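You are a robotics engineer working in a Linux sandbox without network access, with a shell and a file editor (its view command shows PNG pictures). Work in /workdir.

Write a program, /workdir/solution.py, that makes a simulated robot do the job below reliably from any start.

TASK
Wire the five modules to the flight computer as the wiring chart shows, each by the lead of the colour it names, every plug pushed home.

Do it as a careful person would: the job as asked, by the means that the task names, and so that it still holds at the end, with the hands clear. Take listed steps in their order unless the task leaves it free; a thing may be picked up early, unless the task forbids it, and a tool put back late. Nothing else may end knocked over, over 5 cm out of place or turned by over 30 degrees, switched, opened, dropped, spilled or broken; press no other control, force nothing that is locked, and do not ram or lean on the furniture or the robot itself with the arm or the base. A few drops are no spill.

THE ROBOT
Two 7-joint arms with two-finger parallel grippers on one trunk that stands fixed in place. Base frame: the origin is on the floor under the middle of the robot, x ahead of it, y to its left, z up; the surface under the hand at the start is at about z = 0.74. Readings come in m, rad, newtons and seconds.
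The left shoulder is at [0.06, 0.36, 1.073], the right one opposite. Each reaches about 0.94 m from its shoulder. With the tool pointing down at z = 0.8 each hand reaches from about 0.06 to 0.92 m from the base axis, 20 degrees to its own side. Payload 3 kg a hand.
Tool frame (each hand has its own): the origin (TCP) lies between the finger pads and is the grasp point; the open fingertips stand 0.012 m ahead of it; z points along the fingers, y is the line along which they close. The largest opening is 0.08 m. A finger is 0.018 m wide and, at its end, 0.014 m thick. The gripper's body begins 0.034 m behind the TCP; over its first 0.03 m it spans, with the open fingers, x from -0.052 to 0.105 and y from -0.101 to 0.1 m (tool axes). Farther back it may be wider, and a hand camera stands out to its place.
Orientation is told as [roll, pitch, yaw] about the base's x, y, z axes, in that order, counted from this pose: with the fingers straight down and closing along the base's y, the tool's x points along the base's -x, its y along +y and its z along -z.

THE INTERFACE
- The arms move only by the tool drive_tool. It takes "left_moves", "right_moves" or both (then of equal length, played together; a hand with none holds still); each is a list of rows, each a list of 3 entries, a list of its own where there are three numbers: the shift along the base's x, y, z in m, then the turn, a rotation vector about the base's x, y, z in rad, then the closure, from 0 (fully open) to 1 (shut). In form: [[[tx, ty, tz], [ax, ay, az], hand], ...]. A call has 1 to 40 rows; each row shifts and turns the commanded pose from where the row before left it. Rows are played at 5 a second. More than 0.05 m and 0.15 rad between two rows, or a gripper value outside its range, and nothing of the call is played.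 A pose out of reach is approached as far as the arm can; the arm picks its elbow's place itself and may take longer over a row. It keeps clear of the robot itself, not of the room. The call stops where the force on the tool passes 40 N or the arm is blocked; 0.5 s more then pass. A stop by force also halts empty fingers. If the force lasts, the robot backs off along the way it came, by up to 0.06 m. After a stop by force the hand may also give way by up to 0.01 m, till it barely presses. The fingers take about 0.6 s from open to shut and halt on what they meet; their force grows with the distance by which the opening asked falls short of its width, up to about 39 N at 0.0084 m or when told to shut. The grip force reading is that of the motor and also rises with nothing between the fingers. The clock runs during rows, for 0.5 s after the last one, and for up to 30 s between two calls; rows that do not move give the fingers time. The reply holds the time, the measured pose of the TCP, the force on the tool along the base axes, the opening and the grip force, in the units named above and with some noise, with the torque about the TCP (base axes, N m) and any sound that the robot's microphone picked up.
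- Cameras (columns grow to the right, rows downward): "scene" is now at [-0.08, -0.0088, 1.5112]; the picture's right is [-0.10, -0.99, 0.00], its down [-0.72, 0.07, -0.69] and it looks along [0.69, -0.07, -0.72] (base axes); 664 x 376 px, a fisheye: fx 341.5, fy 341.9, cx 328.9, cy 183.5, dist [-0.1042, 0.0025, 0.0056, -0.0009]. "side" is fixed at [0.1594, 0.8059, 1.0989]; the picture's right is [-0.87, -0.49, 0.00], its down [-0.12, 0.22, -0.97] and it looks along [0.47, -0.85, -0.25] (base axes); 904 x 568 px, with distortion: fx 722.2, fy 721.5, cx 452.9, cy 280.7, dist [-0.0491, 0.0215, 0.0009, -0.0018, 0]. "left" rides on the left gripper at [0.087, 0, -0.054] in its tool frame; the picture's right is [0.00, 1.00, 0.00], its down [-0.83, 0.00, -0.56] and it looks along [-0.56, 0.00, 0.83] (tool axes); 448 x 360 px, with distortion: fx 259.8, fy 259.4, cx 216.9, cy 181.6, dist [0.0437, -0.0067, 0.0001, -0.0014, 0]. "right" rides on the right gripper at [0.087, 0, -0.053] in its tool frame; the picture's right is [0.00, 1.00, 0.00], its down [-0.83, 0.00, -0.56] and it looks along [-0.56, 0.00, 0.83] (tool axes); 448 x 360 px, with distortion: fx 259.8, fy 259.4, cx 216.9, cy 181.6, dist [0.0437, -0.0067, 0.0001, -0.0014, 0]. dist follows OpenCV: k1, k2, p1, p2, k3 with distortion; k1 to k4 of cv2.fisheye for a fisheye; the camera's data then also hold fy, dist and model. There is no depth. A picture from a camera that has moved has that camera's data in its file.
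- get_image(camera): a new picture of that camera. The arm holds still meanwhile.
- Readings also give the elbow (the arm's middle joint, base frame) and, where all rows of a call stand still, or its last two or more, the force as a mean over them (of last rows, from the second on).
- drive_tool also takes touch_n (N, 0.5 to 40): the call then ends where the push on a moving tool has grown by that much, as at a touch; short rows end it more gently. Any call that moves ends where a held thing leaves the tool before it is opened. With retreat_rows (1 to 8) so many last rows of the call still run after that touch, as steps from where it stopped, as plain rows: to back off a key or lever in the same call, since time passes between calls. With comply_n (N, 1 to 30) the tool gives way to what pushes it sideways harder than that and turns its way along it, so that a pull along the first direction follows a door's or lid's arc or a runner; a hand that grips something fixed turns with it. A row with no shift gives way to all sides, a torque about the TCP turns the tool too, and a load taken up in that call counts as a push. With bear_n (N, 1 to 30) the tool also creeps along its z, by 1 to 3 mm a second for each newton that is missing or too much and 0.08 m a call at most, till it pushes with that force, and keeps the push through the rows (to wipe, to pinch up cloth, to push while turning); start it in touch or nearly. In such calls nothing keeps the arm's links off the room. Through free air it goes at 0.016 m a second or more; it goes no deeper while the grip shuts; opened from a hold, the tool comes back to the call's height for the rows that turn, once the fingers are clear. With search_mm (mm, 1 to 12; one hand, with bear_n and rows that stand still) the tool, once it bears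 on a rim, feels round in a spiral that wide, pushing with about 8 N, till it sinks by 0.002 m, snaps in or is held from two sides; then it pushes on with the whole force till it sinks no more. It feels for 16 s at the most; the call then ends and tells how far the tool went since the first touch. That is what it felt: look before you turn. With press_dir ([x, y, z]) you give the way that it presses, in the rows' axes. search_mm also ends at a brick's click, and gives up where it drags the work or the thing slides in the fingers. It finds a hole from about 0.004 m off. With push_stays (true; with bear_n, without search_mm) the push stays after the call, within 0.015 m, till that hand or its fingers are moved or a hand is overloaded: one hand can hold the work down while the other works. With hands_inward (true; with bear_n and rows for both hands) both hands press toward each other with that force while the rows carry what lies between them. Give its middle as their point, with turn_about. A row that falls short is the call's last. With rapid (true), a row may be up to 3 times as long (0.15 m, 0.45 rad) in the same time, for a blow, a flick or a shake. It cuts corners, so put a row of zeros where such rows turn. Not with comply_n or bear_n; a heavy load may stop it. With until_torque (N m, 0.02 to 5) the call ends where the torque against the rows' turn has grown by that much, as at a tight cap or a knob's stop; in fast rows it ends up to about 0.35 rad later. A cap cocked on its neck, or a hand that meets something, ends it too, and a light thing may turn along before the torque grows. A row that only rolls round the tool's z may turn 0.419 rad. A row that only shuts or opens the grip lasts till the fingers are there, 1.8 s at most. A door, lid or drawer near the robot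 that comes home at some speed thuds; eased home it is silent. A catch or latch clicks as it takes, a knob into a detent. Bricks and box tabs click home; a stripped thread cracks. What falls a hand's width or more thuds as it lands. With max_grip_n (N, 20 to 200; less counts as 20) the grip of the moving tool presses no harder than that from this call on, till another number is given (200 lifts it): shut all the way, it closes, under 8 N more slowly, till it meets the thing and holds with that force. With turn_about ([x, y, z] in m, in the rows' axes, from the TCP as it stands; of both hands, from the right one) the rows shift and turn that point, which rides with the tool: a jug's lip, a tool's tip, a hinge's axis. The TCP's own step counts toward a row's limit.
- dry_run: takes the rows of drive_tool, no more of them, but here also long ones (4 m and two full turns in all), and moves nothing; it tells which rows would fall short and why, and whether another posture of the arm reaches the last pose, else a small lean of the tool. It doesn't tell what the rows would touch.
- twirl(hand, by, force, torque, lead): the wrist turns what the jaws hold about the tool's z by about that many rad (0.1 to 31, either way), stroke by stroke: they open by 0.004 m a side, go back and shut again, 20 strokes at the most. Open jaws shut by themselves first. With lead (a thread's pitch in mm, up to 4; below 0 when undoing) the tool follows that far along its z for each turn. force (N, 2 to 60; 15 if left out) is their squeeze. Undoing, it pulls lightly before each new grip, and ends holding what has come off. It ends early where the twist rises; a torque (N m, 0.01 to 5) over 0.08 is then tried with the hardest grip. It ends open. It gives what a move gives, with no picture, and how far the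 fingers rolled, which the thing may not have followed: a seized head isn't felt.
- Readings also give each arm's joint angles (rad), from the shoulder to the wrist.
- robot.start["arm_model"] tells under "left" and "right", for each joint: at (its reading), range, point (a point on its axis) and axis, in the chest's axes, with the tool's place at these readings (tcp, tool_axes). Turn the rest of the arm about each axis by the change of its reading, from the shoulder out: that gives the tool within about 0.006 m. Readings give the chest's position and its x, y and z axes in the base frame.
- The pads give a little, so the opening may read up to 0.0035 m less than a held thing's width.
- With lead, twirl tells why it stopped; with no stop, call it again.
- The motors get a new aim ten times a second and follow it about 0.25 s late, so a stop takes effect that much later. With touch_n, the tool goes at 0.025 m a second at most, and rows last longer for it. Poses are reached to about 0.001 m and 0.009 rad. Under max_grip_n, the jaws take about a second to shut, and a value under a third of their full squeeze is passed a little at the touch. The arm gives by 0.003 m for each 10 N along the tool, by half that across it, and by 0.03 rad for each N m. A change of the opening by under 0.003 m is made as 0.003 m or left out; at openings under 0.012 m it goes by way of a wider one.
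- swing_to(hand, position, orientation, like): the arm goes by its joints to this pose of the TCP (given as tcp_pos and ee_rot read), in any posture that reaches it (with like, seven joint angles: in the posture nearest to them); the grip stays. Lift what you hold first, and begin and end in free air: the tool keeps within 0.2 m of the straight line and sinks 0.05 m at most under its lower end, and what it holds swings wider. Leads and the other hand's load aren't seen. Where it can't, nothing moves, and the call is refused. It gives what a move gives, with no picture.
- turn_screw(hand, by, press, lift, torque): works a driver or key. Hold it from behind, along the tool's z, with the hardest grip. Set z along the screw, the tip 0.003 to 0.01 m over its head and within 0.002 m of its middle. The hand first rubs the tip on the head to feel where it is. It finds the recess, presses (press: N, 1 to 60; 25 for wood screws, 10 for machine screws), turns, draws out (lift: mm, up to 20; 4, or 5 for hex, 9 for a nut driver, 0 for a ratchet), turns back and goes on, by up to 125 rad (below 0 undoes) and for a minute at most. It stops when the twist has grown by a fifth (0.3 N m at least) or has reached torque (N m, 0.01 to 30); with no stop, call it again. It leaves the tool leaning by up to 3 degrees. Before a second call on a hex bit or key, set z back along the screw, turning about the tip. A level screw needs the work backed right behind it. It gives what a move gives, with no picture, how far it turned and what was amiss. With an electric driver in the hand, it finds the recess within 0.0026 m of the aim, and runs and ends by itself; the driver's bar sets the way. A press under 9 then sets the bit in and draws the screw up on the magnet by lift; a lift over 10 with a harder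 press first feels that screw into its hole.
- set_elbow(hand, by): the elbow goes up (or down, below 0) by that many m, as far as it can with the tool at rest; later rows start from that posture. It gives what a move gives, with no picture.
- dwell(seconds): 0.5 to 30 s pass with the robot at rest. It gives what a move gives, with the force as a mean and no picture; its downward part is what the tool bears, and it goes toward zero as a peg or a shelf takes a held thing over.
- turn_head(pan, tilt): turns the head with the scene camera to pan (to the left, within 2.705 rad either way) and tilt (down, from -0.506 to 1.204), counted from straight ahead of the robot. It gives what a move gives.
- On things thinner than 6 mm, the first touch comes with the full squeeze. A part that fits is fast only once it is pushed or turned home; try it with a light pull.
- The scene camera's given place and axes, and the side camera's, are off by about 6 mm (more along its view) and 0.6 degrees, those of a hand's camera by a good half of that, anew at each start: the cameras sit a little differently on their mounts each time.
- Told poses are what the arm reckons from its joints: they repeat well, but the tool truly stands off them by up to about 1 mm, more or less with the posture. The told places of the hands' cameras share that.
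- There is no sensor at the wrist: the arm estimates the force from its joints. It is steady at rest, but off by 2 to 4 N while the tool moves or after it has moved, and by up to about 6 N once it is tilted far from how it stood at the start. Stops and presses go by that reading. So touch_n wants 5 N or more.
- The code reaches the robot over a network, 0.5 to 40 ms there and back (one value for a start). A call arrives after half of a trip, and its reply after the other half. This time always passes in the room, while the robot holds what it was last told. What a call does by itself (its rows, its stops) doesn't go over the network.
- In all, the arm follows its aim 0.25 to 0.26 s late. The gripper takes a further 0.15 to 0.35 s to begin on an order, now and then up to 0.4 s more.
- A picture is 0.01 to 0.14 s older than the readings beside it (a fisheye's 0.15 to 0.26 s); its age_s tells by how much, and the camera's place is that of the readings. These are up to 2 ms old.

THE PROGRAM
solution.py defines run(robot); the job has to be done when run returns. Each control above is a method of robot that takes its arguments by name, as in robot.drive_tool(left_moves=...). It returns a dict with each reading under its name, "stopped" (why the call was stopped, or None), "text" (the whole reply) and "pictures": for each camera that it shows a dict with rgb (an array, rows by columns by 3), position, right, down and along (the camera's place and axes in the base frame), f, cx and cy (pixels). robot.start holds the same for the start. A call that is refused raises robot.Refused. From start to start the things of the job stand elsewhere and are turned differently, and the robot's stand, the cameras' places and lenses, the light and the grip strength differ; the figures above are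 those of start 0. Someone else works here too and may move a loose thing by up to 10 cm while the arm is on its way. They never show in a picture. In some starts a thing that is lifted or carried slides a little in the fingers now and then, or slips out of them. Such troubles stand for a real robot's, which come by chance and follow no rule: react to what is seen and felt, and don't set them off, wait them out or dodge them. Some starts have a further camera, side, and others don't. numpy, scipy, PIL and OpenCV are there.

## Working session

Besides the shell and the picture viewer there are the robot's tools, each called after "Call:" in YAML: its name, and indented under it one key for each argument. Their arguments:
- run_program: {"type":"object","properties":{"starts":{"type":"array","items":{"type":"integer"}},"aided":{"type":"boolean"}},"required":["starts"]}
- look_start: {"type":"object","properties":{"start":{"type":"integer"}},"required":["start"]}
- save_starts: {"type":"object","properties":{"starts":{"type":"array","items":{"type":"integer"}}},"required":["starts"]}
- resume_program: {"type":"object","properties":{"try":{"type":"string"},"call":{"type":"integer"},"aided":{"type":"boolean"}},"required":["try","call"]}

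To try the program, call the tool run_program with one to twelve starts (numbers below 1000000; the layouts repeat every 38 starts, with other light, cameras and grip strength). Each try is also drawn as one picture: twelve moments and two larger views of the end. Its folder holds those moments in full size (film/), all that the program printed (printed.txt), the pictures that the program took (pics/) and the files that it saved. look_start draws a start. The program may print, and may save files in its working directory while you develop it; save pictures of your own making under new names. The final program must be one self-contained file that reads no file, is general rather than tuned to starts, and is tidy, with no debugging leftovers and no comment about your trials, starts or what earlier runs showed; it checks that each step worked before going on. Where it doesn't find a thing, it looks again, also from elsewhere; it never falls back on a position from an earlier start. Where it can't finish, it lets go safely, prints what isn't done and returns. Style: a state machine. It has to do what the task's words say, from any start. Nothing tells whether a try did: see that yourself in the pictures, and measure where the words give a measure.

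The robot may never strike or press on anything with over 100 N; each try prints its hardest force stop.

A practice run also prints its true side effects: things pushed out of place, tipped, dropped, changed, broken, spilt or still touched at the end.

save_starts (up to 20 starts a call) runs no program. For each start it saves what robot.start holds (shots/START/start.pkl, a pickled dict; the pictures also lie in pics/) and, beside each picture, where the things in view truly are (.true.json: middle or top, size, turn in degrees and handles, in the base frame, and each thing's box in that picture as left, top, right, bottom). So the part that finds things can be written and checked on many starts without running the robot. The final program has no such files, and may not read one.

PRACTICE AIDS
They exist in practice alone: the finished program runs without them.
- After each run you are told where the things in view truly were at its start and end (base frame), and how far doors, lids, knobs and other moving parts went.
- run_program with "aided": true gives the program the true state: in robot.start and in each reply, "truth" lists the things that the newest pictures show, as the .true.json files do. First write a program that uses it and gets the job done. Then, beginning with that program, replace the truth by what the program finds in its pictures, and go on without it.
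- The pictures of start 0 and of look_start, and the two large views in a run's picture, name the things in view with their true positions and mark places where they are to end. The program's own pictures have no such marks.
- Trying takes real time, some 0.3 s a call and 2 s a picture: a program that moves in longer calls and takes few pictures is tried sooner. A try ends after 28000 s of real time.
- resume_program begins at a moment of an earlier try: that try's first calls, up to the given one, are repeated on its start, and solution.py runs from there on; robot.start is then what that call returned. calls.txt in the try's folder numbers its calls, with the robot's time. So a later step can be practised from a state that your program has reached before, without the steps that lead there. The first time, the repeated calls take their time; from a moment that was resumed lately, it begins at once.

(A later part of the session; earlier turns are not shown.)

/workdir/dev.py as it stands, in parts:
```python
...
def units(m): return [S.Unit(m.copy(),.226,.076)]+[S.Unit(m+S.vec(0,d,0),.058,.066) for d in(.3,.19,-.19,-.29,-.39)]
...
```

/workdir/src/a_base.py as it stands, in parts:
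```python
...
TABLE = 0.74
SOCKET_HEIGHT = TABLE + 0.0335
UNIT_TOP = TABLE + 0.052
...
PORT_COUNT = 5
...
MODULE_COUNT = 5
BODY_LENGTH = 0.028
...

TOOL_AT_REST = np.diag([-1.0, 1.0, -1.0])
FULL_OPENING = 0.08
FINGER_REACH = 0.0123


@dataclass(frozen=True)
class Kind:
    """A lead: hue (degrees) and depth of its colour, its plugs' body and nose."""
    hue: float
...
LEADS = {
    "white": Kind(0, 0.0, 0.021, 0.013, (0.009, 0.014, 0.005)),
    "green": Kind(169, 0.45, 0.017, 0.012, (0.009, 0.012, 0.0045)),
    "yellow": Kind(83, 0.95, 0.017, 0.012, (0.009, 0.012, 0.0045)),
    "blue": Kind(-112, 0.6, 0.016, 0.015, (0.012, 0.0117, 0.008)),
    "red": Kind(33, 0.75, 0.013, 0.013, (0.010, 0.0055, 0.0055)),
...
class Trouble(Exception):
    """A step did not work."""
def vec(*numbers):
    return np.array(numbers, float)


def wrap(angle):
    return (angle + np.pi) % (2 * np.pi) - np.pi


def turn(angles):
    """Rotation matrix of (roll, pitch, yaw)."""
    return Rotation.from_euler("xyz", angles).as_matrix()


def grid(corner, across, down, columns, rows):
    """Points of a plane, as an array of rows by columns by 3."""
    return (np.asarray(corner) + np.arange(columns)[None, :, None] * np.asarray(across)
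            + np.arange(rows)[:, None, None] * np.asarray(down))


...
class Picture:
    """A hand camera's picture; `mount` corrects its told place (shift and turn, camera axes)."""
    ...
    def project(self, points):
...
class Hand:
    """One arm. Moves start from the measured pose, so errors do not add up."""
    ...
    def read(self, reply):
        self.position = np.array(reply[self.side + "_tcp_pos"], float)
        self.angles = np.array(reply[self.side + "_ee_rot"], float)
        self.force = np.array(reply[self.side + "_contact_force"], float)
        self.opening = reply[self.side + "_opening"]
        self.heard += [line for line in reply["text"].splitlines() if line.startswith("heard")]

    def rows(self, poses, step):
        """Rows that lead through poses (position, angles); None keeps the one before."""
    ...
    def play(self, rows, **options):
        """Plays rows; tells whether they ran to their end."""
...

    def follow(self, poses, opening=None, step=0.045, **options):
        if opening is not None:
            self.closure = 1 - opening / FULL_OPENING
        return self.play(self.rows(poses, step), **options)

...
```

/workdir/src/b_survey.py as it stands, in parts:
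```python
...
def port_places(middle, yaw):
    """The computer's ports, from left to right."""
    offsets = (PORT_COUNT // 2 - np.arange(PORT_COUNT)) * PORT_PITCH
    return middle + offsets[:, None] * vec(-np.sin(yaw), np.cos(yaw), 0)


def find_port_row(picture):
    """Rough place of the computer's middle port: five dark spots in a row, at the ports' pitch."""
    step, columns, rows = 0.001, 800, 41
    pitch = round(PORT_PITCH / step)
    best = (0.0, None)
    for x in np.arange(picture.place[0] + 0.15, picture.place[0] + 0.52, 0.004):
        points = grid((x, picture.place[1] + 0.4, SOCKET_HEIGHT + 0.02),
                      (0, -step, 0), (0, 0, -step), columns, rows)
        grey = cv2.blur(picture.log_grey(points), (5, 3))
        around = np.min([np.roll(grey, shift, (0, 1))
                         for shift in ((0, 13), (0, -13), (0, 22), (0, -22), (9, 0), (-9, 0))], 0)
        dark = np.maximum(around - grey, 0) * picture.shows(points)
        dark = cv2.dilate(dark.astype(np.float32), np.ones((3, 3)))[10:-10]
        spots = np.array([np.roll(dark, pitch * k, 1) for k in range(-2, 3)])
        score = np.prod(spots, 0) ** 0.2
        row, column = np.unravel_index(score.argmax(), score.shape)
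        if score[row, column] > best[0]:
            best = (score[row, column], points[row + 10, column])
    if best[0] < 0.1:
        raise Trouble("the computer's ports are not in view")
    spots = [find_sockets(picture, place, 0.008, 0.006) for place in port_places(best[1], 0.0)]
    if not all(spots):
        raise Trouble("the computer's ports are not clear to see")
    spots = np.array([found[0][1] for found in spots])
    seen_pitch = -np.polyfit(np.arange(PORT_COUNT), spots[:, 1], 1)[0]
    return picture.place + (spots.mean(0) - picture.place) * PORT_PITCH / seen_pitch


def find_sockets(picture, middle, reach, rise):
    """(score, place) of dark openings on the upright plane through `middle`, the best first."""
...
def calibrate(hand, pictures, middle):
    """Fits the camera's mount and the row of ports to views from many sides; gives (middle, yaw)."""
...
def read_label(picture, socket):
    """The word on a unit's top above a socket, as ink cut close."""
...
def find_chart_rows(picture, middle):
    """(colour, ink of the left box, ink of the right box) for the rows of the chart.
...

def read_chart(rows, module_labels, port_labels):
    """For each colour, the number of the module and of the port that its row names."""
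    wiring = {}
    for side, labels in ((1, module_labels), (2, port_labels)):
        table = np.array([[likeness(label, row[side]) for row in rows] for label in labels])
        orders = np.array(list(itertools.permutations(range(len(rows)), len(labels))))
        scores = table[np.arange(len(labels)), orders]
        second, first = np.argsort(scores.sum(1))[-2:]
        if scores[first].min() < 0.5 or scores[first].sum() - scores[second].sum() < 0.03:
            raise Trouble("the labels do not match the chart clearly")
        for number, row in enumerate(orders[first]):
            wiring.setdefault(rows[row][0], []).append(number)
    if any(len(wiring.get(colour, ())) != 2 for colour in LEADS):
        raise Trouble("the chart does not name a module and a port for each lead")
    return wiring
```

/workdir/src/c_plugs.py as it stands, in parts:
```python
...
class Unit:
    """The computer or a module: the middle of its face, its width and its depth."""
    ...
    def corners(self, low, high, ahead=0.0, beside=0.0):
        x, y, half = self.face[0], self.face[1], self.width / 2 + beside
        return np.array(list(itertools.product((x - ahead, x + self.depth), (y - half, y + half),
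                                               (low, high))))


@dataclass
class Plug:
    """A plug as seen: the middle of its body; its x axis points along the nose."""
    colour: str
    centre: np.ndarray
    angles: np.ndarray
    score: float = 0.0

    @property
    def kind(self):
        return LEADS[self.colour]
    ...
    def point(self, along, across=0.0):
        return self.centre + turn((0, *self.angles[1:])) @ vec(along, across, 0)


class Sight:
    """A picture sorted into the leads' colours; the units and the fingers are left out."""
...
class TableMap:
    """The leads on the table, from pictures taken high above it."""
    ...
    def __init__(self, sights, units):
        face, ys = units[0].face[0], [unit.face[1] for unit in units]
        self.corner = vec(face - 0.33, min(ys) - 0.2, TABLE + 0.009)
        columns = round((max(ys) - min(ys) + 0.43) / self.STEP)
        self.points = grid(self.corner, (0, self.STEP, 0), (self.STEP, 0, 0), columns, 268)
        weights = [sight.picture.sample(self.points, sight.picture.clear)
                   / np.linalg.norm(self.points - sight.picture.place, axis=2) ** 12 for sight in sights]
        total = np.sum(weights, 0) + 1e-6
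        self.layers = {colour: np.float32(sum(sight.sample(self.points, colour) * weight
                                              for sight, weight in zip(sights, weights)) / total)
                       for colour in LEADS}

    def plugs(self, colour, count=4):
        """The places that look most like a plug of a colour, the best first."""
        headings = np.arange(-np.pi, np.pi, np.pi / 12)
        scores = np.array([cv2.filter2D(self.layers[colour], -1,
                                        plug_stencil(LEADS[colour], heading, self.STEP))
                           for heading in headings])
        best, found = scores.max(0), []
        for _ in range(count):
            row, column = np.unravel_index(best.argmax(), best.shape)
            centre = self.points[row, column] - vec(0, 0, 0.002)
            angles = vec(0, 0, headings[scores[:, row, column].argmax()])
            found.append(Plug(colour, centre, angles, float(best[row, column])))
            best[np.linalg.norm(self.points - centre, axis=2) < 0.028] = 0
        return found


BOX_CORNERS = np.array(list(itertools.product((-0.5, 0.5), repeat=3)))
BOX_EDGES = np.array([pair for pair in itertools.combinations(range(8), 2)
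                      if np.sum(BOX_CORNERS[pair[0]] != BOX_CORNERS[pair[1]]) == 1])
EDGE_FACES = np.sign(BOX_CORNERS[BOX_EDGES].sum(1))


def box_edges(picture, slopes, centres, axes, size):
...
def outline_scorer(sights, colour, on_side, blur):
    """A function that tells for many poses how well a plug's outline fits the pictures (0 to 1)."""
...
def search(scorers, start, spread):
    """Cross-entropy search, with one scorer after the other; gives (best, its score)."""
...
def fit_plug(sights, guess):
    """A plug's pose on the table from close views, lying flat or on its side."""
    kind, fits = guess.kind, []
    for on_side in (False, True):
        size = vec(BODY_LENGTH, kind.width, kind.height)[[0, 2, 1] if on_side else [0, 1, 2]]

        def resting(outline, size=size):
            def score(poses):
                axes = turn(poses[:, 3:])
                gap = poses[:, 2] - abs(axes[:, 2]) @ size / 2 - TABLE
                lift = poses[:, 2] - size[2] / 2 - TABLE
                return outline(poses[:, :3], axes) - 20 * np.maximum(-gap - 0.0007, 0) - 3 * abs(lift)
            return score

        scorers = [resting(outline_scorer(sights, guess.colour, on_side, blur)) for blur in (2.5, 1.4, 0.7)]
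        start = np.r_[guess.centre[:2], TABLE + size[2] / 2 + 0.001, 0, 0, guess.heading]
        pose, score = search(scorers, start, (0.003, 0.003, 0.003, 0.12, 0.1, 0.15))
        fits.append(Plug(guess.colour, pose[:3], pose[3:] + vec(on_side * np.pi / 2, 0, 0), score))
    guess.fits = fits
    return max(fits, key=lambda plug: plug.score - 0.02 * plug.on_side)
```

```bash
cd /workdir && python3 - <<'E'
s=open('src/a_base.py').read()
s=s.replace('''FINGER_REACH = 0.0123
''','''FINGER_REACH = 0.0123
FINGER_WIDTH = 0.018
FINGER_THICKNESS = 0.014
GRIP_HEIGHT = 0.0115
CRUISE_HEIGHT = TABLE + 0.125
''').replace('''TOOL_AT_REST = np.diag([-1.0, 1.0, -1.0])
''','')
i=s.index('    def follow(self')
s=s[:i]+'''    def follow(self, poses, opening=None, step=0.045, settle=0, **options):
        if opening is not None:
            self.closure = 1 - opening / FULL_OPENING
        still = [[[0, 0, 0], [0, 0, 0], self.closure]] * settle
        return self.play(self.rows(poses, step) + still, **options)

    def move(self, position=None, angles=None, **options):
        return self.follow([(position, angles)], **options)

    def shift(self, x, y, z, **options):
        return self.move(self.position + vec(x, y, z), **options)

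    def grip(self, opening):
        self.closure = 1 - opening / FULL_OPENING
        self.play([[[0, 0, 0], [0, 0, 0], self.closure]] * 3)

    def travel(self, position, angles, opening=FULL_OPENING):
        """Goes to a pose by way of a height that clears the units."""
        if self.position[2] < CRUISE_HEIGHT - 0.03:
            self.move(np.r_[self.position[:2], CRUISE_HEIGHT])
        over = np.r_[position[:2], max(position[2], CRUISE_HEIGHT)]
        poses = [(over, angles)] + [(position, None)] * int(position[2] < over[2])
        if not self.follow(poses, opening, settle=3):
            raise Trouble(f"the {self.side} hand was stopped on its way")

    def reaches(self, position, angles=(0, 0, 0)):
        wrist = position + turn(angles) @ vec(0, 0, 0.21)
        return np.linalg.norm(wrist - vec(0.06, 0.36 * self.sign, 1.073)) < 0.808

    def look(self):
        data = self.robot.get_image(camera=self.side)["pictures"][self.side]
        return Picture(data, self.mount)

    def look_from(self, position, angles):
        self.travel(position, angles)
        return self.look()
'''
open('src/a_base.py','w').write(s)

s=open('src/c_plugs.py').read()
s=s.replace('''        fits.append(Plug(guess.colour, pose[:3], pose[3:] + vec(on_side * np.pi / 2, 0, 0), score))
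''','''        pose[3] = wrap(2 * pose[3] + on_side * np.pi) / 2
        fits.append(Plug(guess.colour, pose[:3], vec(pose[3], pose[4], wrap(pose[5])), score))
''')
s=s.replace('''                                               (low, high))))

''','''                                               (low, high))))

    def height(self, points, margin):
        """How high the unit, with whatever stands on it, may be at points."""
        steps = [(0, self.width / 2, UNIT_TOP), (0.025, self.width / 2, UNIT_TOP + 0.008)]
        if self.width < 0.1:
            steps += [(0.01, self.width / 2 + 0.013, TABLE + 0.015), (0.021, 0.025, UNIT_TOP + 0.013),
                      (0.028, 0.018, UNIT_TOP + 0.021), (0.052, 0.025, UNIT_TOP + 0.05)]
        behind, aside = points[:, 0] - self.face[0], abs(points[:, 1] - self.face[1])
        return np.max([top * ((behind > start - margin) & (behind < self.depth + margin)
                              & (aside < half + margin)) for start, half, top in steps], 0)

''',1)
s=s.replace('''                       for colour in LEADS}

''','''                       for colour in LEADS}
        brown = np.uint8(255 * np.minimum(self.layers["red"] + self.layers["yellow"], 1))
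        self.floor = cv2.dilate(np.uint8(cv2.medianBlur(brown, 41) > 30), np.ones((9, 9))) > 0
        self.floor[:10] = True

''',1)
s=s.replace('''        best, found = scores.max(0), []
''','''        best, found = scores.max(0) * ~self.floor, []
''')
s=s.replace('''        return found


BOX_CORNERS''','''        return found

    def room(self):
        """For each point of the table, the distance to the nearest lead or edge."""
        taken = (np.max(list(self.layers.values()), 0) > 0.45) | self.floor
        return cv2.distanceTransform(np.uint8(~taken), cv2.DIST_L2, 3) * self.STEP


BOX_CORNERS''')
s+='''

def fit_held_plug(sight, hand, colour, place):
    """Where a held plug is in the hand's axes and how it is pitched, and how well that fits."""
    hand_axes = turn(hand.angles)

    def held(outline):
        def score(poses):
            zeros = np.zeros(len(poses))
            centres = hand.position + np.c_[poses[:, 0], zeros + poses[:, 3], poses[:, 1]] @ hand_axes.T
            axes = hand_axes @ turn(np.c_[zeros, poses[:, 2], zeros])
            return outline(centres, axes) - 20 * abs(poses[:, 3])
        return score

    scorers = [held(outline_scorer([sight], colour, False, blur)) for blur in (4, 2, 1, 0.7)]
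    pose, score = search(scorers, (place[0], place[2], 0, 0), (0.004, 0.003, 0.15, 0.0005))
    return vec(pose[0], 0, pose[1]), pose[2], score


def find_clutter(sights, plug):
    """Points along the middles of the cables and on the plugs that lie round a plug."""
    step, heights = 0.001, TABLE + np.arange(0.001, 0.04, 0.001)
    axes = turn((0, 0, plug.heading))
    plane = grid(plug.centre * (1, 1, 0) - axes @ vec(0.04, 0.04, 0),
                 step * axes[:, 1], step * axes[:, 0], 81, 81)
    space = plane + heights[:, None, None, None] * vec(0, 0, 1)
    pixels = [np.float32(sight.picture.project(space)).reshape(-1, 81, 2) for sight in sights]
    clutter = []
    for colour in LEADS:
        seen = np.array([cv2.remap(cv2.GaussianBlur(np.float32(sight.layers[colour]), (0, 0), 1.6),
                                   where, None, cv2.INTER_LINEAR) for sight, where in zip(sights, pixels)])
        agreed = np.prod(seen, 0).reshape(space.shape[:3]) ** (1 / len(sights))
        best = agreed.max(0)
        peak = np.maximum(agreed - 0.93 * best, 0) + 1e-9
        points = plane + (np.tensordot(heights, peak, 1) / peak.sum(0))[..., None] * vec(0, 0, 1)
        points = points[(best > 0.42) & (best > 0.88 * cv2.dilate(best, np.ones((5, 5))))]
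        along, aside = abs(((points - plug.centre) @ axes)[:, :2].T) 
        ahead = (points - plug.centre) @ axes[:, 0] > 0
        half = (plug.kind.height if plug.on_side else plug.kind.width) / 2
        own = (aside < half + 0.004) & (along < 0.04) if colour == plug.colour else np.zeros(len(points), bool)
        if colour == "white":
            own |= ahead & (along > 0.012) & (along < 0.03) & (aside < 0.009)
        clutter.append(points[~own])
    return np.vstack(clutter)
'''
open('src/c_plugs.py','w').write(s)
E
cat > src/d_grip.py <<'E'


# ---------------------------------------------------------------- planning a grip

@dataclass
class Grip:
    """A pose of the hand round a plug; `offset` is the plug's middle in the hand's axes."""
    position: np.ndarray
    angles: np.ndarray
    opening: float
    offset: np.ndarray
    snag: float
    cost: float


def hand_outline(opening):
    """Points on the underside of the hand, from the TCP: x ahead, y to the left, z up."""
    body = itertools.product((-0.027, 0, 0.027), np.linspace(-0.101, 0.101, 41), (0.034,))
    box = itertools.product((0.04, 0.055), (-0.03, 0, 0.03), (0.042,))
    camera = itertools.product((-0.113, -0.094, -0.075), (-0.03, 0, 0.03), (0.046,))
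    fingers = [(x, side * (opening / 2 + FINGER_THICKNESS + 0.28 * (z + FINGER_REACH)), z)
               for x in (-FINGER_WIDTH / 2, FINGER_WIDTH / 2) for side in (-1, 1)
               for z in np.linspace(-FINGER_REACH, 0.034, 6)]
    return np.array([*body, *box, *camera, *fingers])


def clears_units(units, position, angles, opening, margin=0.002):
    points = position + hand_outline(opening) @ turn(angles).T
    return all(np.all(points[:, 2] > unit.height(points, margin) + margin) for unit in units)


def snag(clutter, position, angles, opening):
    """How much cable the fingers would press on or pinch, roughly in mm of its length."""
    x, y, z = ((clutter - position) @ turn(angles)).T
    inside = (np.clip((FINGER_WIDTH / 2 + 0.003 - abs(x)) / 0.002, 0, 1)
              * np.clip((opening / 2 + FINGER_THICKNESS + 0.002 - abs(y)) / 0.006, 0, 1))
    return np.sum(inside * np.clip((z + FINGER_REACH + 0.0005) / 0.004, 0, 1)) / 2


def plan_grip(plug, units, hand, clutter=np.zeros((0, 3)), alongs=(-0.0015, -0.005, 0.002)):
    """The best grip on a plug that the hand reaches and that keeps it off the units, or None."""
    kind, grips = plug.kind, []
    width, height = (kind.height, kind.width) if plug.on_side else (kind.width, kind.height)
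    pitch = plug.angles[1] if abs(plug.angles[1]) > 0.07 else 0.0
    for along, lean, gap in itertools.product(alongs, (0, 0.09, -0.09, 0.17, -0.17), (0.005, 0.003)):
        angles, opening = vec(lean, pitch, plug.heading), width + 2 * gap
        centre = plug.centre.copy()
        lying = TABLE + height / 2 + abs(np.sin(lean)) * width / 2 + abs(np.sin(pitch)) * BODY_LENGTH / 2
        centre[2] = lying if centre[2] < lying + 0.0015 else centre[2]
        offset = vec(-along, 0, -GRIP_HEIGHT)
        position = centre - turn(angles) @ offset
        if hand.reaches(position, angles) and clears_units(units, position, angles, opening):
            snagged = snag(clutter, position, angles, opening)
            cost = snagged + 12 * abs(lean) + 200 * abs(along - alongs[0]) + 0.5 * (gap < 0.004)
            grips.append(Grip(position, angles, opening, offset, snagged, cost))
    return min(grips, key=lambda grip: grip.cost, default=None)
E
cat > src/e_job.py <<'E'


# ---------------------------------------------------------------- the job

CALIBRATION_VIEWS = (
    ((-0.09, 0, 0.09), (0, -0.35, 0.6)), ((-0.09, 0, 0.09), (0.4, -0.35, 0)),
    ((-0.09, 0, 0.09), (0, -0.35, -0.6)), ((-0.09, 0, 0.09), (-0.4, -0.35, 0)),
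    ((-0.075, -0.04, 0.056), (0, -0.35, 0)), ((-0.075, 0.04, 0.056), (0, -0.35, 0)),
    ((-0.05, 0, 0.126), (0, -0.1, 0)),
)
MOST_ERRANDS = 80
PUSH = 27


@dataclass
class Socket:
    """A socket, with its place as each hand that has seen it reckons it."""
    name: str
    places: dict
    filled: bool = False
    tries: int = 0

    @property
    def place(self):
        return np.mean(list(self.places.values()), 0)


class Job:
    """The state machine: each state is a method that returns the next one."""

    def __init__(self, robot):
        self.robot = robot
        self.hands = [Hand(robot, "left"), Hand(robot, "right")]
        self.hand = self.hands[0]
        self.units, self.sockets = [], {}
        self.table = self.plug = self.socket = self.grip = self.clutter = None
        self.holding = False
        self.errands = self.surveys = 0

    def run(self):
        state = self.survey
        while state:
            try:
                state = state()
            except (Trouble, self.robot.Refused) as trouble:
                print(f"{state.__name__}: {trouble}")
                state = self.recover

    # -------- helpers

    @property
    def face(self):
        return self.units[0].face[0]

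    def rest_pose(self, hand):
        if not self.units:
            return vec(0.38, 0.45 * hand.sign, 1.0), vec(0, 0, 0)
        return vec(self.face - 0.15, 0.42 * hand.sign, TABLE + 0.265), vec(0, 0.25, 0)

    def rest(self, hand):
        position, angles = self.rest_pose(hand)
        if np.linalg.norm(hand.position - position) > 0.01:
            hand.travel(position, angles)

    def use(self, hand):
        """Makes a hand the working one; the other keeps out of its way."""
        self.hand = hand
        self.rest(self.hands[hand is self.hands[0]])

    def hands_for(self, socket):
        return [hand for hand in self.hands if hand.side in socket.places
                and hand.reaches(socket.places[hand.side] + vec(-0.012, 0, GRIP_HEIGHT))]

    # -------- states: finding the sockets and reading the chart

    def survey(self):
        self.surveys += 1
        self.use(self.hands[0])
        x, y = ((0.5, 0), (0.44, 0.1), (0.54, -0.1))[self.surveys % 3 - 1]
        middle = find_port_row(self.hand.look_from(vec(x, y, 0.9), (0, -0.45, 0)))
        ports, readings, sightings = [{} for _ in range(PORT_COUNT)], [], []
        for hand in self.hands:
            self.use(hand)
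            chart = hand.look_from(middle + vec(-0.1, -0.03, 0.255), (0, -0.68, 0))
            pictures = [hand.look_from(middle + shift, angles) for shift, angles in CALIBRATION_VIEWS]
            middle, yaw = calibrate(hand, pictures, middle)
            for port, place in zip(ports, port_places(middle, yaw)):
                port[hand.side] = place
            readings.append((chart, [read_label(pictures[-1], port[hand.side]) for port in ports]))
            for aside in (0.22, 0.35, 0.48):
                spot = middle + vec(0, aside * hand.sign, 0)
                picture = hand.look_from(spot + vec(-0.085, 0, 0.07), (0, -0.35, 0))
                sightings += [(score, place, hand) for score, place in find_sockets(picture, spot, 0.09, 0.002)]
        modules, module_labels = self.visit_modules(sightings)
        wiring = read_chart(readings, middle, module_labels)
        self.units = [Unit(middle, 0.226, 0.076)]
        for colour, (module, port) in wiring.items():
            self.sockets[colour] = [Socket("its module", modules[module]),
                                    Socket("the computer", ports[port])]
            self.units.append(Unit(self.sockets[colour][0].place, 0.058, 0.066))
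        return self.look_over

    def visit_modules(self, sightings):
        """Looks closely at the five clearest sockets beside the computer; gives places and labels."""
        chosen = []
        for _, place, hand in sorted(sightings, key=lambda sighting: -sighting[0]):
            if all(abs(place[1] - other[1]) > 0.058 for other, _ in chosen):
                chosen.append((place, hand))
        if len(chosen) < MODULE_COUNT:
            raise Trouble("not all modules are in view")
        places, labels = [], []
        for place, hand in sorted(chosen[:MODULE_COUNT], key=lambda item: item[0][1]):
            self.use(hand)
            found = find_sockets(hand.look_from(place + vec(-0.065, 0, 0.056), (0, -0.35, 0)),
                                 place, 0.004, 0.003)
            if not found:
                raise Trouble("a module's socket is not clear to see")
            places.append({hand.side: found[0][1]})
            labels.append(read_label(hand.look_from(place + vec(-0.05, 0, 0.126), (0, -0.1, 0)), place))
        return places, labels

    # -------- states: choosing a plug

    def look_over(self):
        """Maps the table and chooses the plug to deal with next."""
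        if all(socket.filled for pair in self.sockets.values() for socket in pair):
            return self.check_all
        self.errands += 1
        if self.errands > MOST_ERRANDS:
            return self.finish
        position, angles = self.rest_pose(self.hand)
        pictures = [self.hand.look_from(position * (1, 0, 1), angles)]
        for hand in self.hands:
            self.rest(hand)
            pictures.append(hand.look())
        self.table = TableMap([Sight(picture, self.units) for picture in pictures], self.units)
        errands = [errand for colour in LEADS for errand in self.errands_for(colour)]
        if not errands:
            raise Trouble("no loose plug is in view")
        self.plug, self.socket = min(errands, key=lambda errand: self.urgency(*errand))
        self.socket.tries += 1
        return self.inspect

    def errands_for(self, colour):
        """Pairs the loose plugs of a lead with its empty sockets, left with left."""
        sockets = sorted(self.sockets[colour], key=lambda socket: socket.place[1])
        empty = [socket for socket in sockets if not socket.filled]
        plugs = [plug for plug in self.table.plugs(colour) if plug.score > 0.5 and not any(
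            socket.filled and np.linalg.norm(plug.centre[:2] - socket.place[:2]) < 0.035
            for socket in sockets)][:len(empty)]
        if len(plugs) == 1 and len(empty) == 2:
            return [(plugs[0], empty[int(plugs[0].heading > 0)])]
        return list(zip(sorted(plugs, key=lambda plug: plug.centre[1]), empty))

    def urgency(self, plug, socket):
        """Plugs that are hemmed in by the units come first, then those that new loops would cover."""
        hemmed = not any(plan_grip(plug, self.units, hand) for hand in self.hands)
        away = self.face - plug.centre[0]
        return socket.tries // 6, not hemmed, -away if hemmed else away

    def inspect(self):
        """Looks at the plug from three sides and decides how to take it."""
        plug, able = self.plug, self.hands_for(self.socket)
        middle = (plug.centre[1] + self.socket.place[1]) / 2
        self.use(max(self.hands, key=lambda hand: (
            hand.reaches(plug.centre - vec(0.01, 0, 0)), hand in able, hand.sign * middle)))
        over = np.r_[plug.centre[:2], CRUISE_HEIGHT]
        way = 1 if plug.heading > 0 else -1
        sights = [Sight(self.hand.look_from(over, (0, 0, way * yaw)), self.units) for yaw in (-2, 0, 2)]
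        self.plug = plug = fit_plug(sights, plug)
        if plug.score < 0.4:
            raise Trouble(f"the {plug.colour} plug is not where it was seen")
        self.clutter = find_clutter(sights, plug)
        self.grip = plan_grip(plug, self.units, self.hand, self.clutter)
        if self.grip is None:
            return self.draw_out
        if plug.on_side:
            return self.tip_over
        if self.grip.snag > 4:
            return self.uncover
        return self.pick_up

    # -------- states: making a plug free to take

    def draw_out(self):
        """Brings a plug away from the units with the closed fingertips."""
        hand, plug = self.hand, self.plug
        spot = plug.point(-0.008)
        edge = max(plug.point(along, across)[0] for along in (-0.014, 0.004)
                   for across in (-plug.kind.width / 2, plug.kind.width / 2))
        position, angles = vec(edge + 0.008, spot[1], TABLE + 0.0205), vec(0, -0.3, 0)
        if not clears_units(self.units, position, angles, 0.0, 0.001):
            return self.drag(spot, vec(-0.05, 0, 0))
        hand.travel(position + vec(0, 0, 0.03), angles, 0.0)
        if not hand.move(position, step=0.005, touch_n=6):
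            raise Trouble("the fingers do not get in behind the plug")
        hand.move(vec(self.face - 0.085, *position[1:]), step=0.005, touch_n=10)
        hand.shift(0.005, 0, 0.04)
        return self.look_over

    def drag(self, spot, way):
        """Presses lightly on a plug's top and slides it over the table."""
        hand = self.hand
        position = vec(spot[0] + 0.008, spot[1], TABLE + 0.05)
        position[0] = min(position[0], self.face - 0.012)
        hand.travel(position, (0, -0.3, 0), 0.0)
        if hand.shift(0, 0, -0.03, step=0.002, touch_n=5):
            raise Trouble("the fingers miss the plug")
        hand.shift(*way, step=0.004, bear_n=6, press_dir=[0, 0, -1])
        hand.shift(0, 0, 0.04)
        return self.look_over

    def uncover(self):
        """Slides a plug out from under a cable or away from another plug."""
        grip = plan_grip(self.plug, self.units, self.hand, self.clutter, (0.01, 0.016, -0.012, -0.02))
        if grip is not None and grip.snag < self.grip.snag:
            self.grip = grip
        return self.pick_up

    def tip_over(self):
        """Rolls a plug that lies on its side flat, by a push along a rising arc."""
        hand, plug = self.hand, self.plug
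        yaw = plug.heading % np.pi - np.pi / 2
        way = turn((0, 0, yaw))[:, 0] * (1 if self.socket.tries % 2 else -1)
        width, lever = plug.kind.height, 0.010
        start = plug.centre - way * (width / 2 + FINGER_WIDTH / 2 + 0.002)
        start[2] = TABLE + FINGER_REACH + lever
        hand.travel(start + vec(0, 0, 0.03), (0, 0, yaw), 0.0)
        if not hand.move(start, step=0.005, touch_n=6):
            raise Trouble("the fingers do not get in beside the plug")
        arc = np.linspace(0, 1.4, 13) - np.arctan2(width, lever)
        path = np.hypot(width, lever) * (np.outer(np.sin(arc), way)
                                         + np.outer(np.cos(np.minimum(arc, 0)), (0, 0, 1.4)))
        hand.follow([(start + 0.002 * way + point, None) for point in path - path[0]])
        hand.shift(0, 0, 0.04)
        return self.look_over

    # -------- states: moving a plug

    def pick_up(self):
        hand, grip, kind = self.hand, self.grip, self.plug.kind
        over = grip.position + turn(grip.angles) @ vec(0, 0, 0.025)
        hand.travel(over, grip.angles, grip.opening)
        if not hand.move(grip.position, step=0.005, touch_n=8):
            raise Trouble("the fingers meet something beside the plug")
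        hand.move(grip.position, grip.angles)
        self.holding = True
        hand.grip(0.0)
        if hand.opening < 0.003:
            raise Trouble("the fingers shut on nothing")
        good = abs(hand.opening - kind.width + 0.001) < 0.002 and abs(grip.offset[0]) < 0.006
        if not good or hand not in self.hands_for(self.socket):
            return self.put_down
        return self.bring_near

    def carry(self, position, angles):
        """Takes the held plug, low and gently, to a pose of the TCP."""
        hand, height = self.hand, SOCKET_HEIGHT + GRIP_HEIGHT + 0.004
        start = vec(min(hand.position[0], self.face - 0.06), hand.position[1], height)
        poses = [(np.r_[hand.position[:2], height], None), (start, None),
                 (np.r_[position[:2], max(height, position[2])], angles), (position, None)]
        if not hand.follow(poses, step=0.005, touch_n=12) or hand.opening < 0.003:
            raise Trouble("the plug was held back or slipped out")

    def bring_near(self):
        """Carries the plug to a place before its socket and sees how it sits in the fingers."""
        hand, grip = self.hand, self.grip
        self.carry(self.socket.places[hand.side] + vec(-0.085, 0, GRIP_HEIGHT + 0.004), (0, 0, 0))
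        hand.move(settle=2)
        offset, pitch, score = fit_held_plug(Sight(hand.look(), []), hand, self.plug.colour, grip.offset)
        self.held = offset, pitch, score
        return self.push_home

    def push_home(self):
        hand, grip, kind = self.hand, self.grip, self.plug.kind
        home = self.socket.places[hand.side] - vec(BODY_LENGTH / 2, 0, 0) - grip.offset
        before = home - vec(kind.nose[0] + 0.006, 0, 0)
        hand.heard = []
        if not hand.follow([(before + vec(0, 0, 0.004), (0, 0, 0)), (before, None)], step=0.005, touch_n=10):
            raise Trouble("something is in the way before the socket")
        hand.move(before, (0, 0, 0))
        hand.move(home + vec(0.01, 0, 0), step=0.002, touch_n=10)
        self.depths = [hand.position[0] - home[0]]
        if hand.position[0] < home[0] - kind.nose[0] + 0.003:
            hand.follow([], settle=5, bear_n=PUSH, search_mm=5, press_dir=[1, 0, 0])
            self.depths.append(hand.position[0] - home[0])
        if hand.position[0] > home[0] - kind.nose[0] + 0.003:
            hand.shift(0.015, 0, 0, step=0.002, touch_n=PUSH)
            self.depths.append(hand.position[0] - home[0])
        if not any("snap" in sound for sound in hand.heard):
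            hand.move(before - vec(0.03, 0, 0), step=0.005, touch_n=30)
            raise Trouble(f"the {self.plug.colour} plug did not go home")
        self.socket.filled = True
        self.let_go(kind.width)
        return self.look_over

    def let_go(self, width):
        self.hand.grip(width + 0.007)
        self.holding = False
        self.hand.move(self.hand.position + turn(self.hand.angles) @ vec(0, 0, 0.035), step=0.01)

    def put_down(self):
        """Lays the held plug on a free part of the table, where it can be taken anew."""
        hand, points = self.hand, self.table.points[::4, ::4].reshape(-1, 3)
        room = self.table.room()[::4, ::4].ravel()
        takers = [hand, *self.hands_for(self.socket)[:1]]
        wish = vec(self.face - 0.17, (self.plug.centre[1] + self.socket.place[1]) / 2, points[0, 2])
        cost = np.linalg.norm(points - wish, axis=1) - 6 * np.minimum(room, 0.035)
        cost[(points[:, 0] > self.face - 0.115) | (points[:, 0] < self.face - 0.27)] += 1
        spot = next(points[index] for index in np.argsort(cost)
                    if all(taker.reaches(points[index] + vec(0.02, 0, 0)) for taker in takers))
        height = TABLE + self.plug.kind.height / 2 + GRIP_HEIGHT
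        self.carry(vec(spot[0], spot[1], height + 0.012), (0, 0, np.clip(self.plug.heading, -1.4, 1.4)))
        hand.shift(0, 0, -0.012, step=0.003, touch_n=6)
        self.let_go(hand.opening)
        return self.look_over

    # -------- states: the end

    def recover(self):
        """After any trouble: lays down what is held, lifts the hand and looks again."""
        hand = self.hand
        if self.holding and hand.opening > 0.003:
            self.holding = False
            return self.put_down
        self.holding = False
        hand.grip(hand.opening + 0.007 if hand.opening < 0.03 else FULL_OPENING)
        hand.shift(0, 0, max(CRUISE_HEIGHT - hand.position[2], 0))
        if not self.sockets:
            return self.survey if self.surveys < 4 else self.finish
        return self.look_over

    def check_all(self):
        return self.finish

    def finish(self):
        for hand in self.hands:
            self.rest(hand)
        undone = [f"the {colour} lead is not plugged into {socket.name}"
                  for colour, pair in self.sockets.items() for socket in pair if not socket.filled]
        if not self.sockets:
            undone = ["the sockets or the chart could not be made out; nothing is wired"]
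        print("Not done: " + "; ".join(undone) if undone else "All five modules are wired.")


def run(robot):
    Job(robot).run()
E
python3 - <<'E'
s=open('/workdir/src/b_survey.py').read()
s=s.replace('''def read_chart(rows, module_labels, port_labels):''','''def match_rows(rows, module_labels, port_labels):''')
s+='''

def read_chart(readings, middle, module_labels):
    """The wiring, from the first of the (chart's picture, ports' labels) that can be read."""
    for picture, port_labels in readings:
        try:
            return match_rows(find_chart_rows(picture, middle), module_labels, port_labels)
        except Trouble as trouble:
            print(f"reading the chart: {trouble}")
    raise Trouble("the chart cannot be read")
'''
open('/workdir/src/b_survey.py','w').write(s)
E
cat > dev_tail.py <<'E'


import pickle, builtins, traceback
_log=open('log.txt','w')
def print(*a): builtins.print(*a,file=_log,flush=True)
class Spy:
    def __init__(s,robot): s.r=robot; s.start=robot.start; s.Refused=robot.Refused; s.log=[]; s.tag=''; s.truth=None; s.n=0; s.t=0; s.job=None
    def __getattr__(s,n): return getattr(s.r,n)
    def drive_tool(s,**k):
        o=s.r.drive_tool(**k); s.n+=1; s.t=o['time_s']
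        h=[l for l in o['text'].splitlines() if l.startswith('heard')]
        side='left' if 'left_moves' in k else 'right'
        if h or (o['stopped'] and s.tag not in('push_home',)): print(f"      c{s.n}",(o['stopped'] or '')[:70],h,np.round(o[side+'_tcp_pos'],4).tolist(),o[side+'_contact_force'],o[side+'_opening'])
        return o
    def get_image(s,camera):
        o=s.r.get_image(camera=camera); s.n+=1; s.truth=o.get('truth')
        h=s.job.hands[camera=='right']; d=dict(o['pictures'][camera]); d['rgb']=cv2.imencode('.jpg',d['rgb'],[1,97,cv2.IMWRITE_JPEG_SAMPLING_FACTOR,cv2.IMWRITE_JPEG_SAMPLING_FACTOR_444])[1]
        s.log.append(dict(n=s.n,tag=s.tag,side=camera,pic=d,truth=s.truth,pos=h.position,ang=h.angles,op=h.opening,plug=s.job.plug and dict(colour=s.job.plug.colour,centre=s.job.plug.centre,angles=s.job.plug.angles),offset=s.job.grip and s.job.grip.offset)); return o
def _mm(v): return '('+' '.join(f'{x*1e3:.1f}' for x in v)+')'
def _dg(v): return '('+' '.join(f'{np.degrees(x):.0f}' for x in v)+')'
def _true(robot,colour,c):
    T=[t for t in robot.truth or [] if t['name']==colour+' plug']
    return min(T,key=lambda t:np.linalg.norm(t['centre']-c)) if T else None
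def _wrap(name):
    f=getattr(Job,name)
    def g(j):
        r=j.robot; r.tag=name; n=r.n; nxt=None; r.count[name]=r.count.get(name,0)+1
        try: nxt=f(j); return nxt
        finally:
            h=j.hand; x=''; p=j.plug
            if name=='survey' and j.units: x=_mm(j.units[0].face)+' '+' '.join(c[0]+_mm(s.place-j.units[0].face) for c in j.sockets for s in j.sockets[c][:1])+str([k.quality for k in j.hands])
            if name=='look_over' and p: x=f"{p.colour} -> {j.socket.name[4:]} D{(j.face-p.centre[0])*1e3:.0f} y{p.centre[1]*1e3:.0f} h{np.degrees(p.heading):.0f} sc{p.score:.2f}"
            if name in('inspect','uncover'):
                x=f"{h.side[0]} z{(p.centre[2]-TABLE-p.kind.height/2)*1e3:.1f} {_dg(p.angles)} sc{p.score:.2f}"; t=_true(r,p.colour,p.centre)
                if t: x+=f" err{_mm(p.centre-t['centre'])} top{(t['foot_top_z'][1]-TABLE-p.kind.height)*1e3:.0f}"
                if j.grip: x+=f" grip{_dg(j.grip.angles[:2])} al{-j.grip.offset[0]*1e3:.0f} snag{j.grip.snag:.1f}"
            if name=='pick_up': x=f"op{(h.opening-p.kind.width)*1e3:.1f}"
            if name=='bring_near' and nxt and hasattr(j,'held'):
                x=f"{_mm(j.held[0]-j.grip.offset)} p{np.degrees(j.held[1]):.0f} sc{j.held[2]:.2f}"; t=_true(r,p.colour,h.position)
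                if t: x+=f" true{_mm(turn(h.angles).T@(t['centre']-h.position)-j.grip.offset)} tilt{t['tilt']-90}"
            if name=='push_home': x=_mm(getattr(j,'depths',[])); j.depths=[]
            print(f"{'' if name=='look_over' else '  '}c{n} {name} {x}")
    g.__name__=name; setattr(Job,name,g)
for _n in 'survey look_over inspect draw_out uncover tip_over pick_up bring_near push_home put_down recover check_all'.split(): _wrap(_n)
def run(robot):
    robot=Spy(robot); robot.count={}; j=robot.job=Job(robot)
    try: j.run()
    except Exception: builtins.print(traceback.format_exc()[-600:])
    finally:
        builtins.print('filled',sum(s.filled for p in j.sockets.values() for s in p),'t',round(robot.t),{k:v for k,v in robot.count.items() if k not in('survey','inspect','bring_near','check_all')})
        pickle.dump((dict(units=[(u.face,u.width,u.depth) for u in j.units],mount={h.side:h.mount for h in j.hands},sockets={c:[s.places for s in p] for c,p in j.sockets.items()}),robot.log),open('data2.pkl','wb'))
E
cat > build.sh <<'E'
#!/bin/bash
cd /workdir; if [ "$1" = final ]; then cat src/*.py > solution.py; else cat src/*.py dev_tail.py > solution.py; fi; python3 -m py_compile solution.py && wc -l solution.py
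E
chmod +x build.sh; sed -i 's/^MOST_ERRANDS = 80/MOST_ERRANDS = 30/' src/e_job.py; ./build.sh
```

```text
1151 solution.py
```

Call:
run_program:
  starts: [0,7]
  aided: true

```text
start 0: the program ran to its end; ended at 658 s after 357 calls; force stops 1, the hardest at 42 N; side effects: none; picture: runs/019_start0/film.png
truly, at the start (base frame, m): white lead middle [0.659, 0.143, 0.743]; white plug middle [0.702, 0.38, 0.746], turned -10.0 degrees; white plug middle [0.619, -0.094, 0.746], turned 176.0 degrees; green lead middle [0.504, 0.044, 0.743]; green plug middle [0.516, 0.284, 0.746], turned -3.0 degrees; green plug middle [0.491, -0.196, 0.746], turned 177.0 degrees; yellow lead middle [0.593, -0.014, 0.743]; yellow plug middle [0.568, 0.225, 0.746], turned 6.0 degrees; yellow plug middle [0.618, -0.254, 0.746], turned -174.0 degrees; blue lead middle [0.651, -0.078, 0.743]; blue plug middle [0.653, 0.164, 0.747], turned -1.0 degrees; blue plug middle [0.648, -0.321, 0.747], turned 179.0 degrees; red lead middle [0.552, -0.083, 0.743]; red plug middle [0.54, 0.158, 0.746], turned 3.0 degrees; red plug middle [0.564, -0.323, 0.746], turned -177.0 degrees
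truly, at the end (base frame, m): white lead middle [0.654, 0.161, 0.756]; white plug middle [0.72, 0.335, 0.774], turned -88.0 degrees; white plug middle [0.72, 0.079, 0.774], turned -88.0 degrees; green lead middle [0.606, 0.109, 0.756]; green plug middle [0.72, 0.225, 0.775], turned -90.0 degrees; green plug middle [0.721, -0.009, 0.774], turned -90.0 degrees; yellow lead middle [0.614, -0.017, 0.755]; yellow plug middle [0.72, 0.123, 0.775], turned -90.0 degrees; yellow plug middle [0.721, -0.155, 0.774], turned -90.0 degrees; blue lead middle [0.655, -0.112, 0.752]; blue plug middle [0.722, 0.035, 0.775], turned -90.0 degrees; blue plug middle [0.722, -0.254, 0.774], turned -90.0 degrees; red lead middle [0.619, -0.2, 0.756]; red plug middle [0.721, -0.053, 0.774], turned -90.0 degrees; red plug middle [0.721, -0.354, 0.774], turned -91.0 degrees
filled 10 t 658 {'look_over': 12, 'draw_out': 1, 'pick_up': 10, 'push_home': 10}

start 7: the program ran to its end; ended at 786 s after 414 calls; force stops 0; side effects: none; picture: runs/019_start7/film.png
truly, at the start (base frame, m): white lead middle [0.597, 0.164, 0.746]; white plug middle [0.581, 0.401, 0.746], turned -1.0 degrees; white plug middle [0.573, -0.057, 0.747], turned 142.0 degrees; green lead middle [0.471, 0.109, 0.743]; green plug middle [0.493, 0.348, 0.746], turned -5.0 degrees; green plug middle [0.449, -0.131, 0.746], turned 175.0 degrees; yellow lead middle [0.625, -0.052, 0.745]; yellow plug middle [0.545, 0.164, 0.746], turned 42.0 degrees; yellow plug middle [0.648, -0.289, 0.746], turned -176.0 degrees; blue lead middle [0.602, 0.027, 0.744]; blue plug middle [0.549, 0.26, 0.747], turned 16.0 degrees; blue plug middle [0.61, -0.21, 0.747], turned 174.0 degrees; red lead middle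 [0.488, -0.007, 0.743]; red plug middle [0.51, 0.233, 0.746], turned -6.0 degrees; red plug middle [0.475, -0.247, 0.746], turned 178.0 degrees; wiring chart middle [0.849, -0.015, 0.885], turned -90.0 degrees
truly, at the end (base frame, m): white lead middle [0.56, 0.248, 0.754]; white plug middle [0.67, 0.385, 0.774], turned -90.0 degrees; white plug middle [0.67, 0.129, 0.774], turned -90.0 degrees; green lead middle [0.556, 0.159, 0.757]; green plug middle [0.67, 0.275, 0.774], turned -90.0 degrees; green plug middle [0.67, 0.041, 0.775], turned -90.0 degrees; yellow lead middle [0.582, 0.015, 0.757]; yellow plug middle [0.67, 0.172, 0.774], turned -88.0 degrees; yellow plug middle [0.67, -0.105, 0.774], turned -90.0 degrees; blue lead middle [0.573, -0.043, 0.756]; blue plug middle [0.672, 0.085, 0.774], turned -90.0 degrees; blue plug middle [0.672, -0.205, 0.775], turned -90.0 degrees; red lead middle [0.569, -0.151, 0.756]; red plug middle [0.671, -0.003, 0.774], turned -90.0 degrees; red plug middle [0.671, -0.305, 0.774], turned -90.0 degrees
filled 10 t 786 {'look_over': 14, 'draw_out': 1, 'pick_up': 12, 'push_home': 12, 'recover': 2, 'put_down': 2}
```

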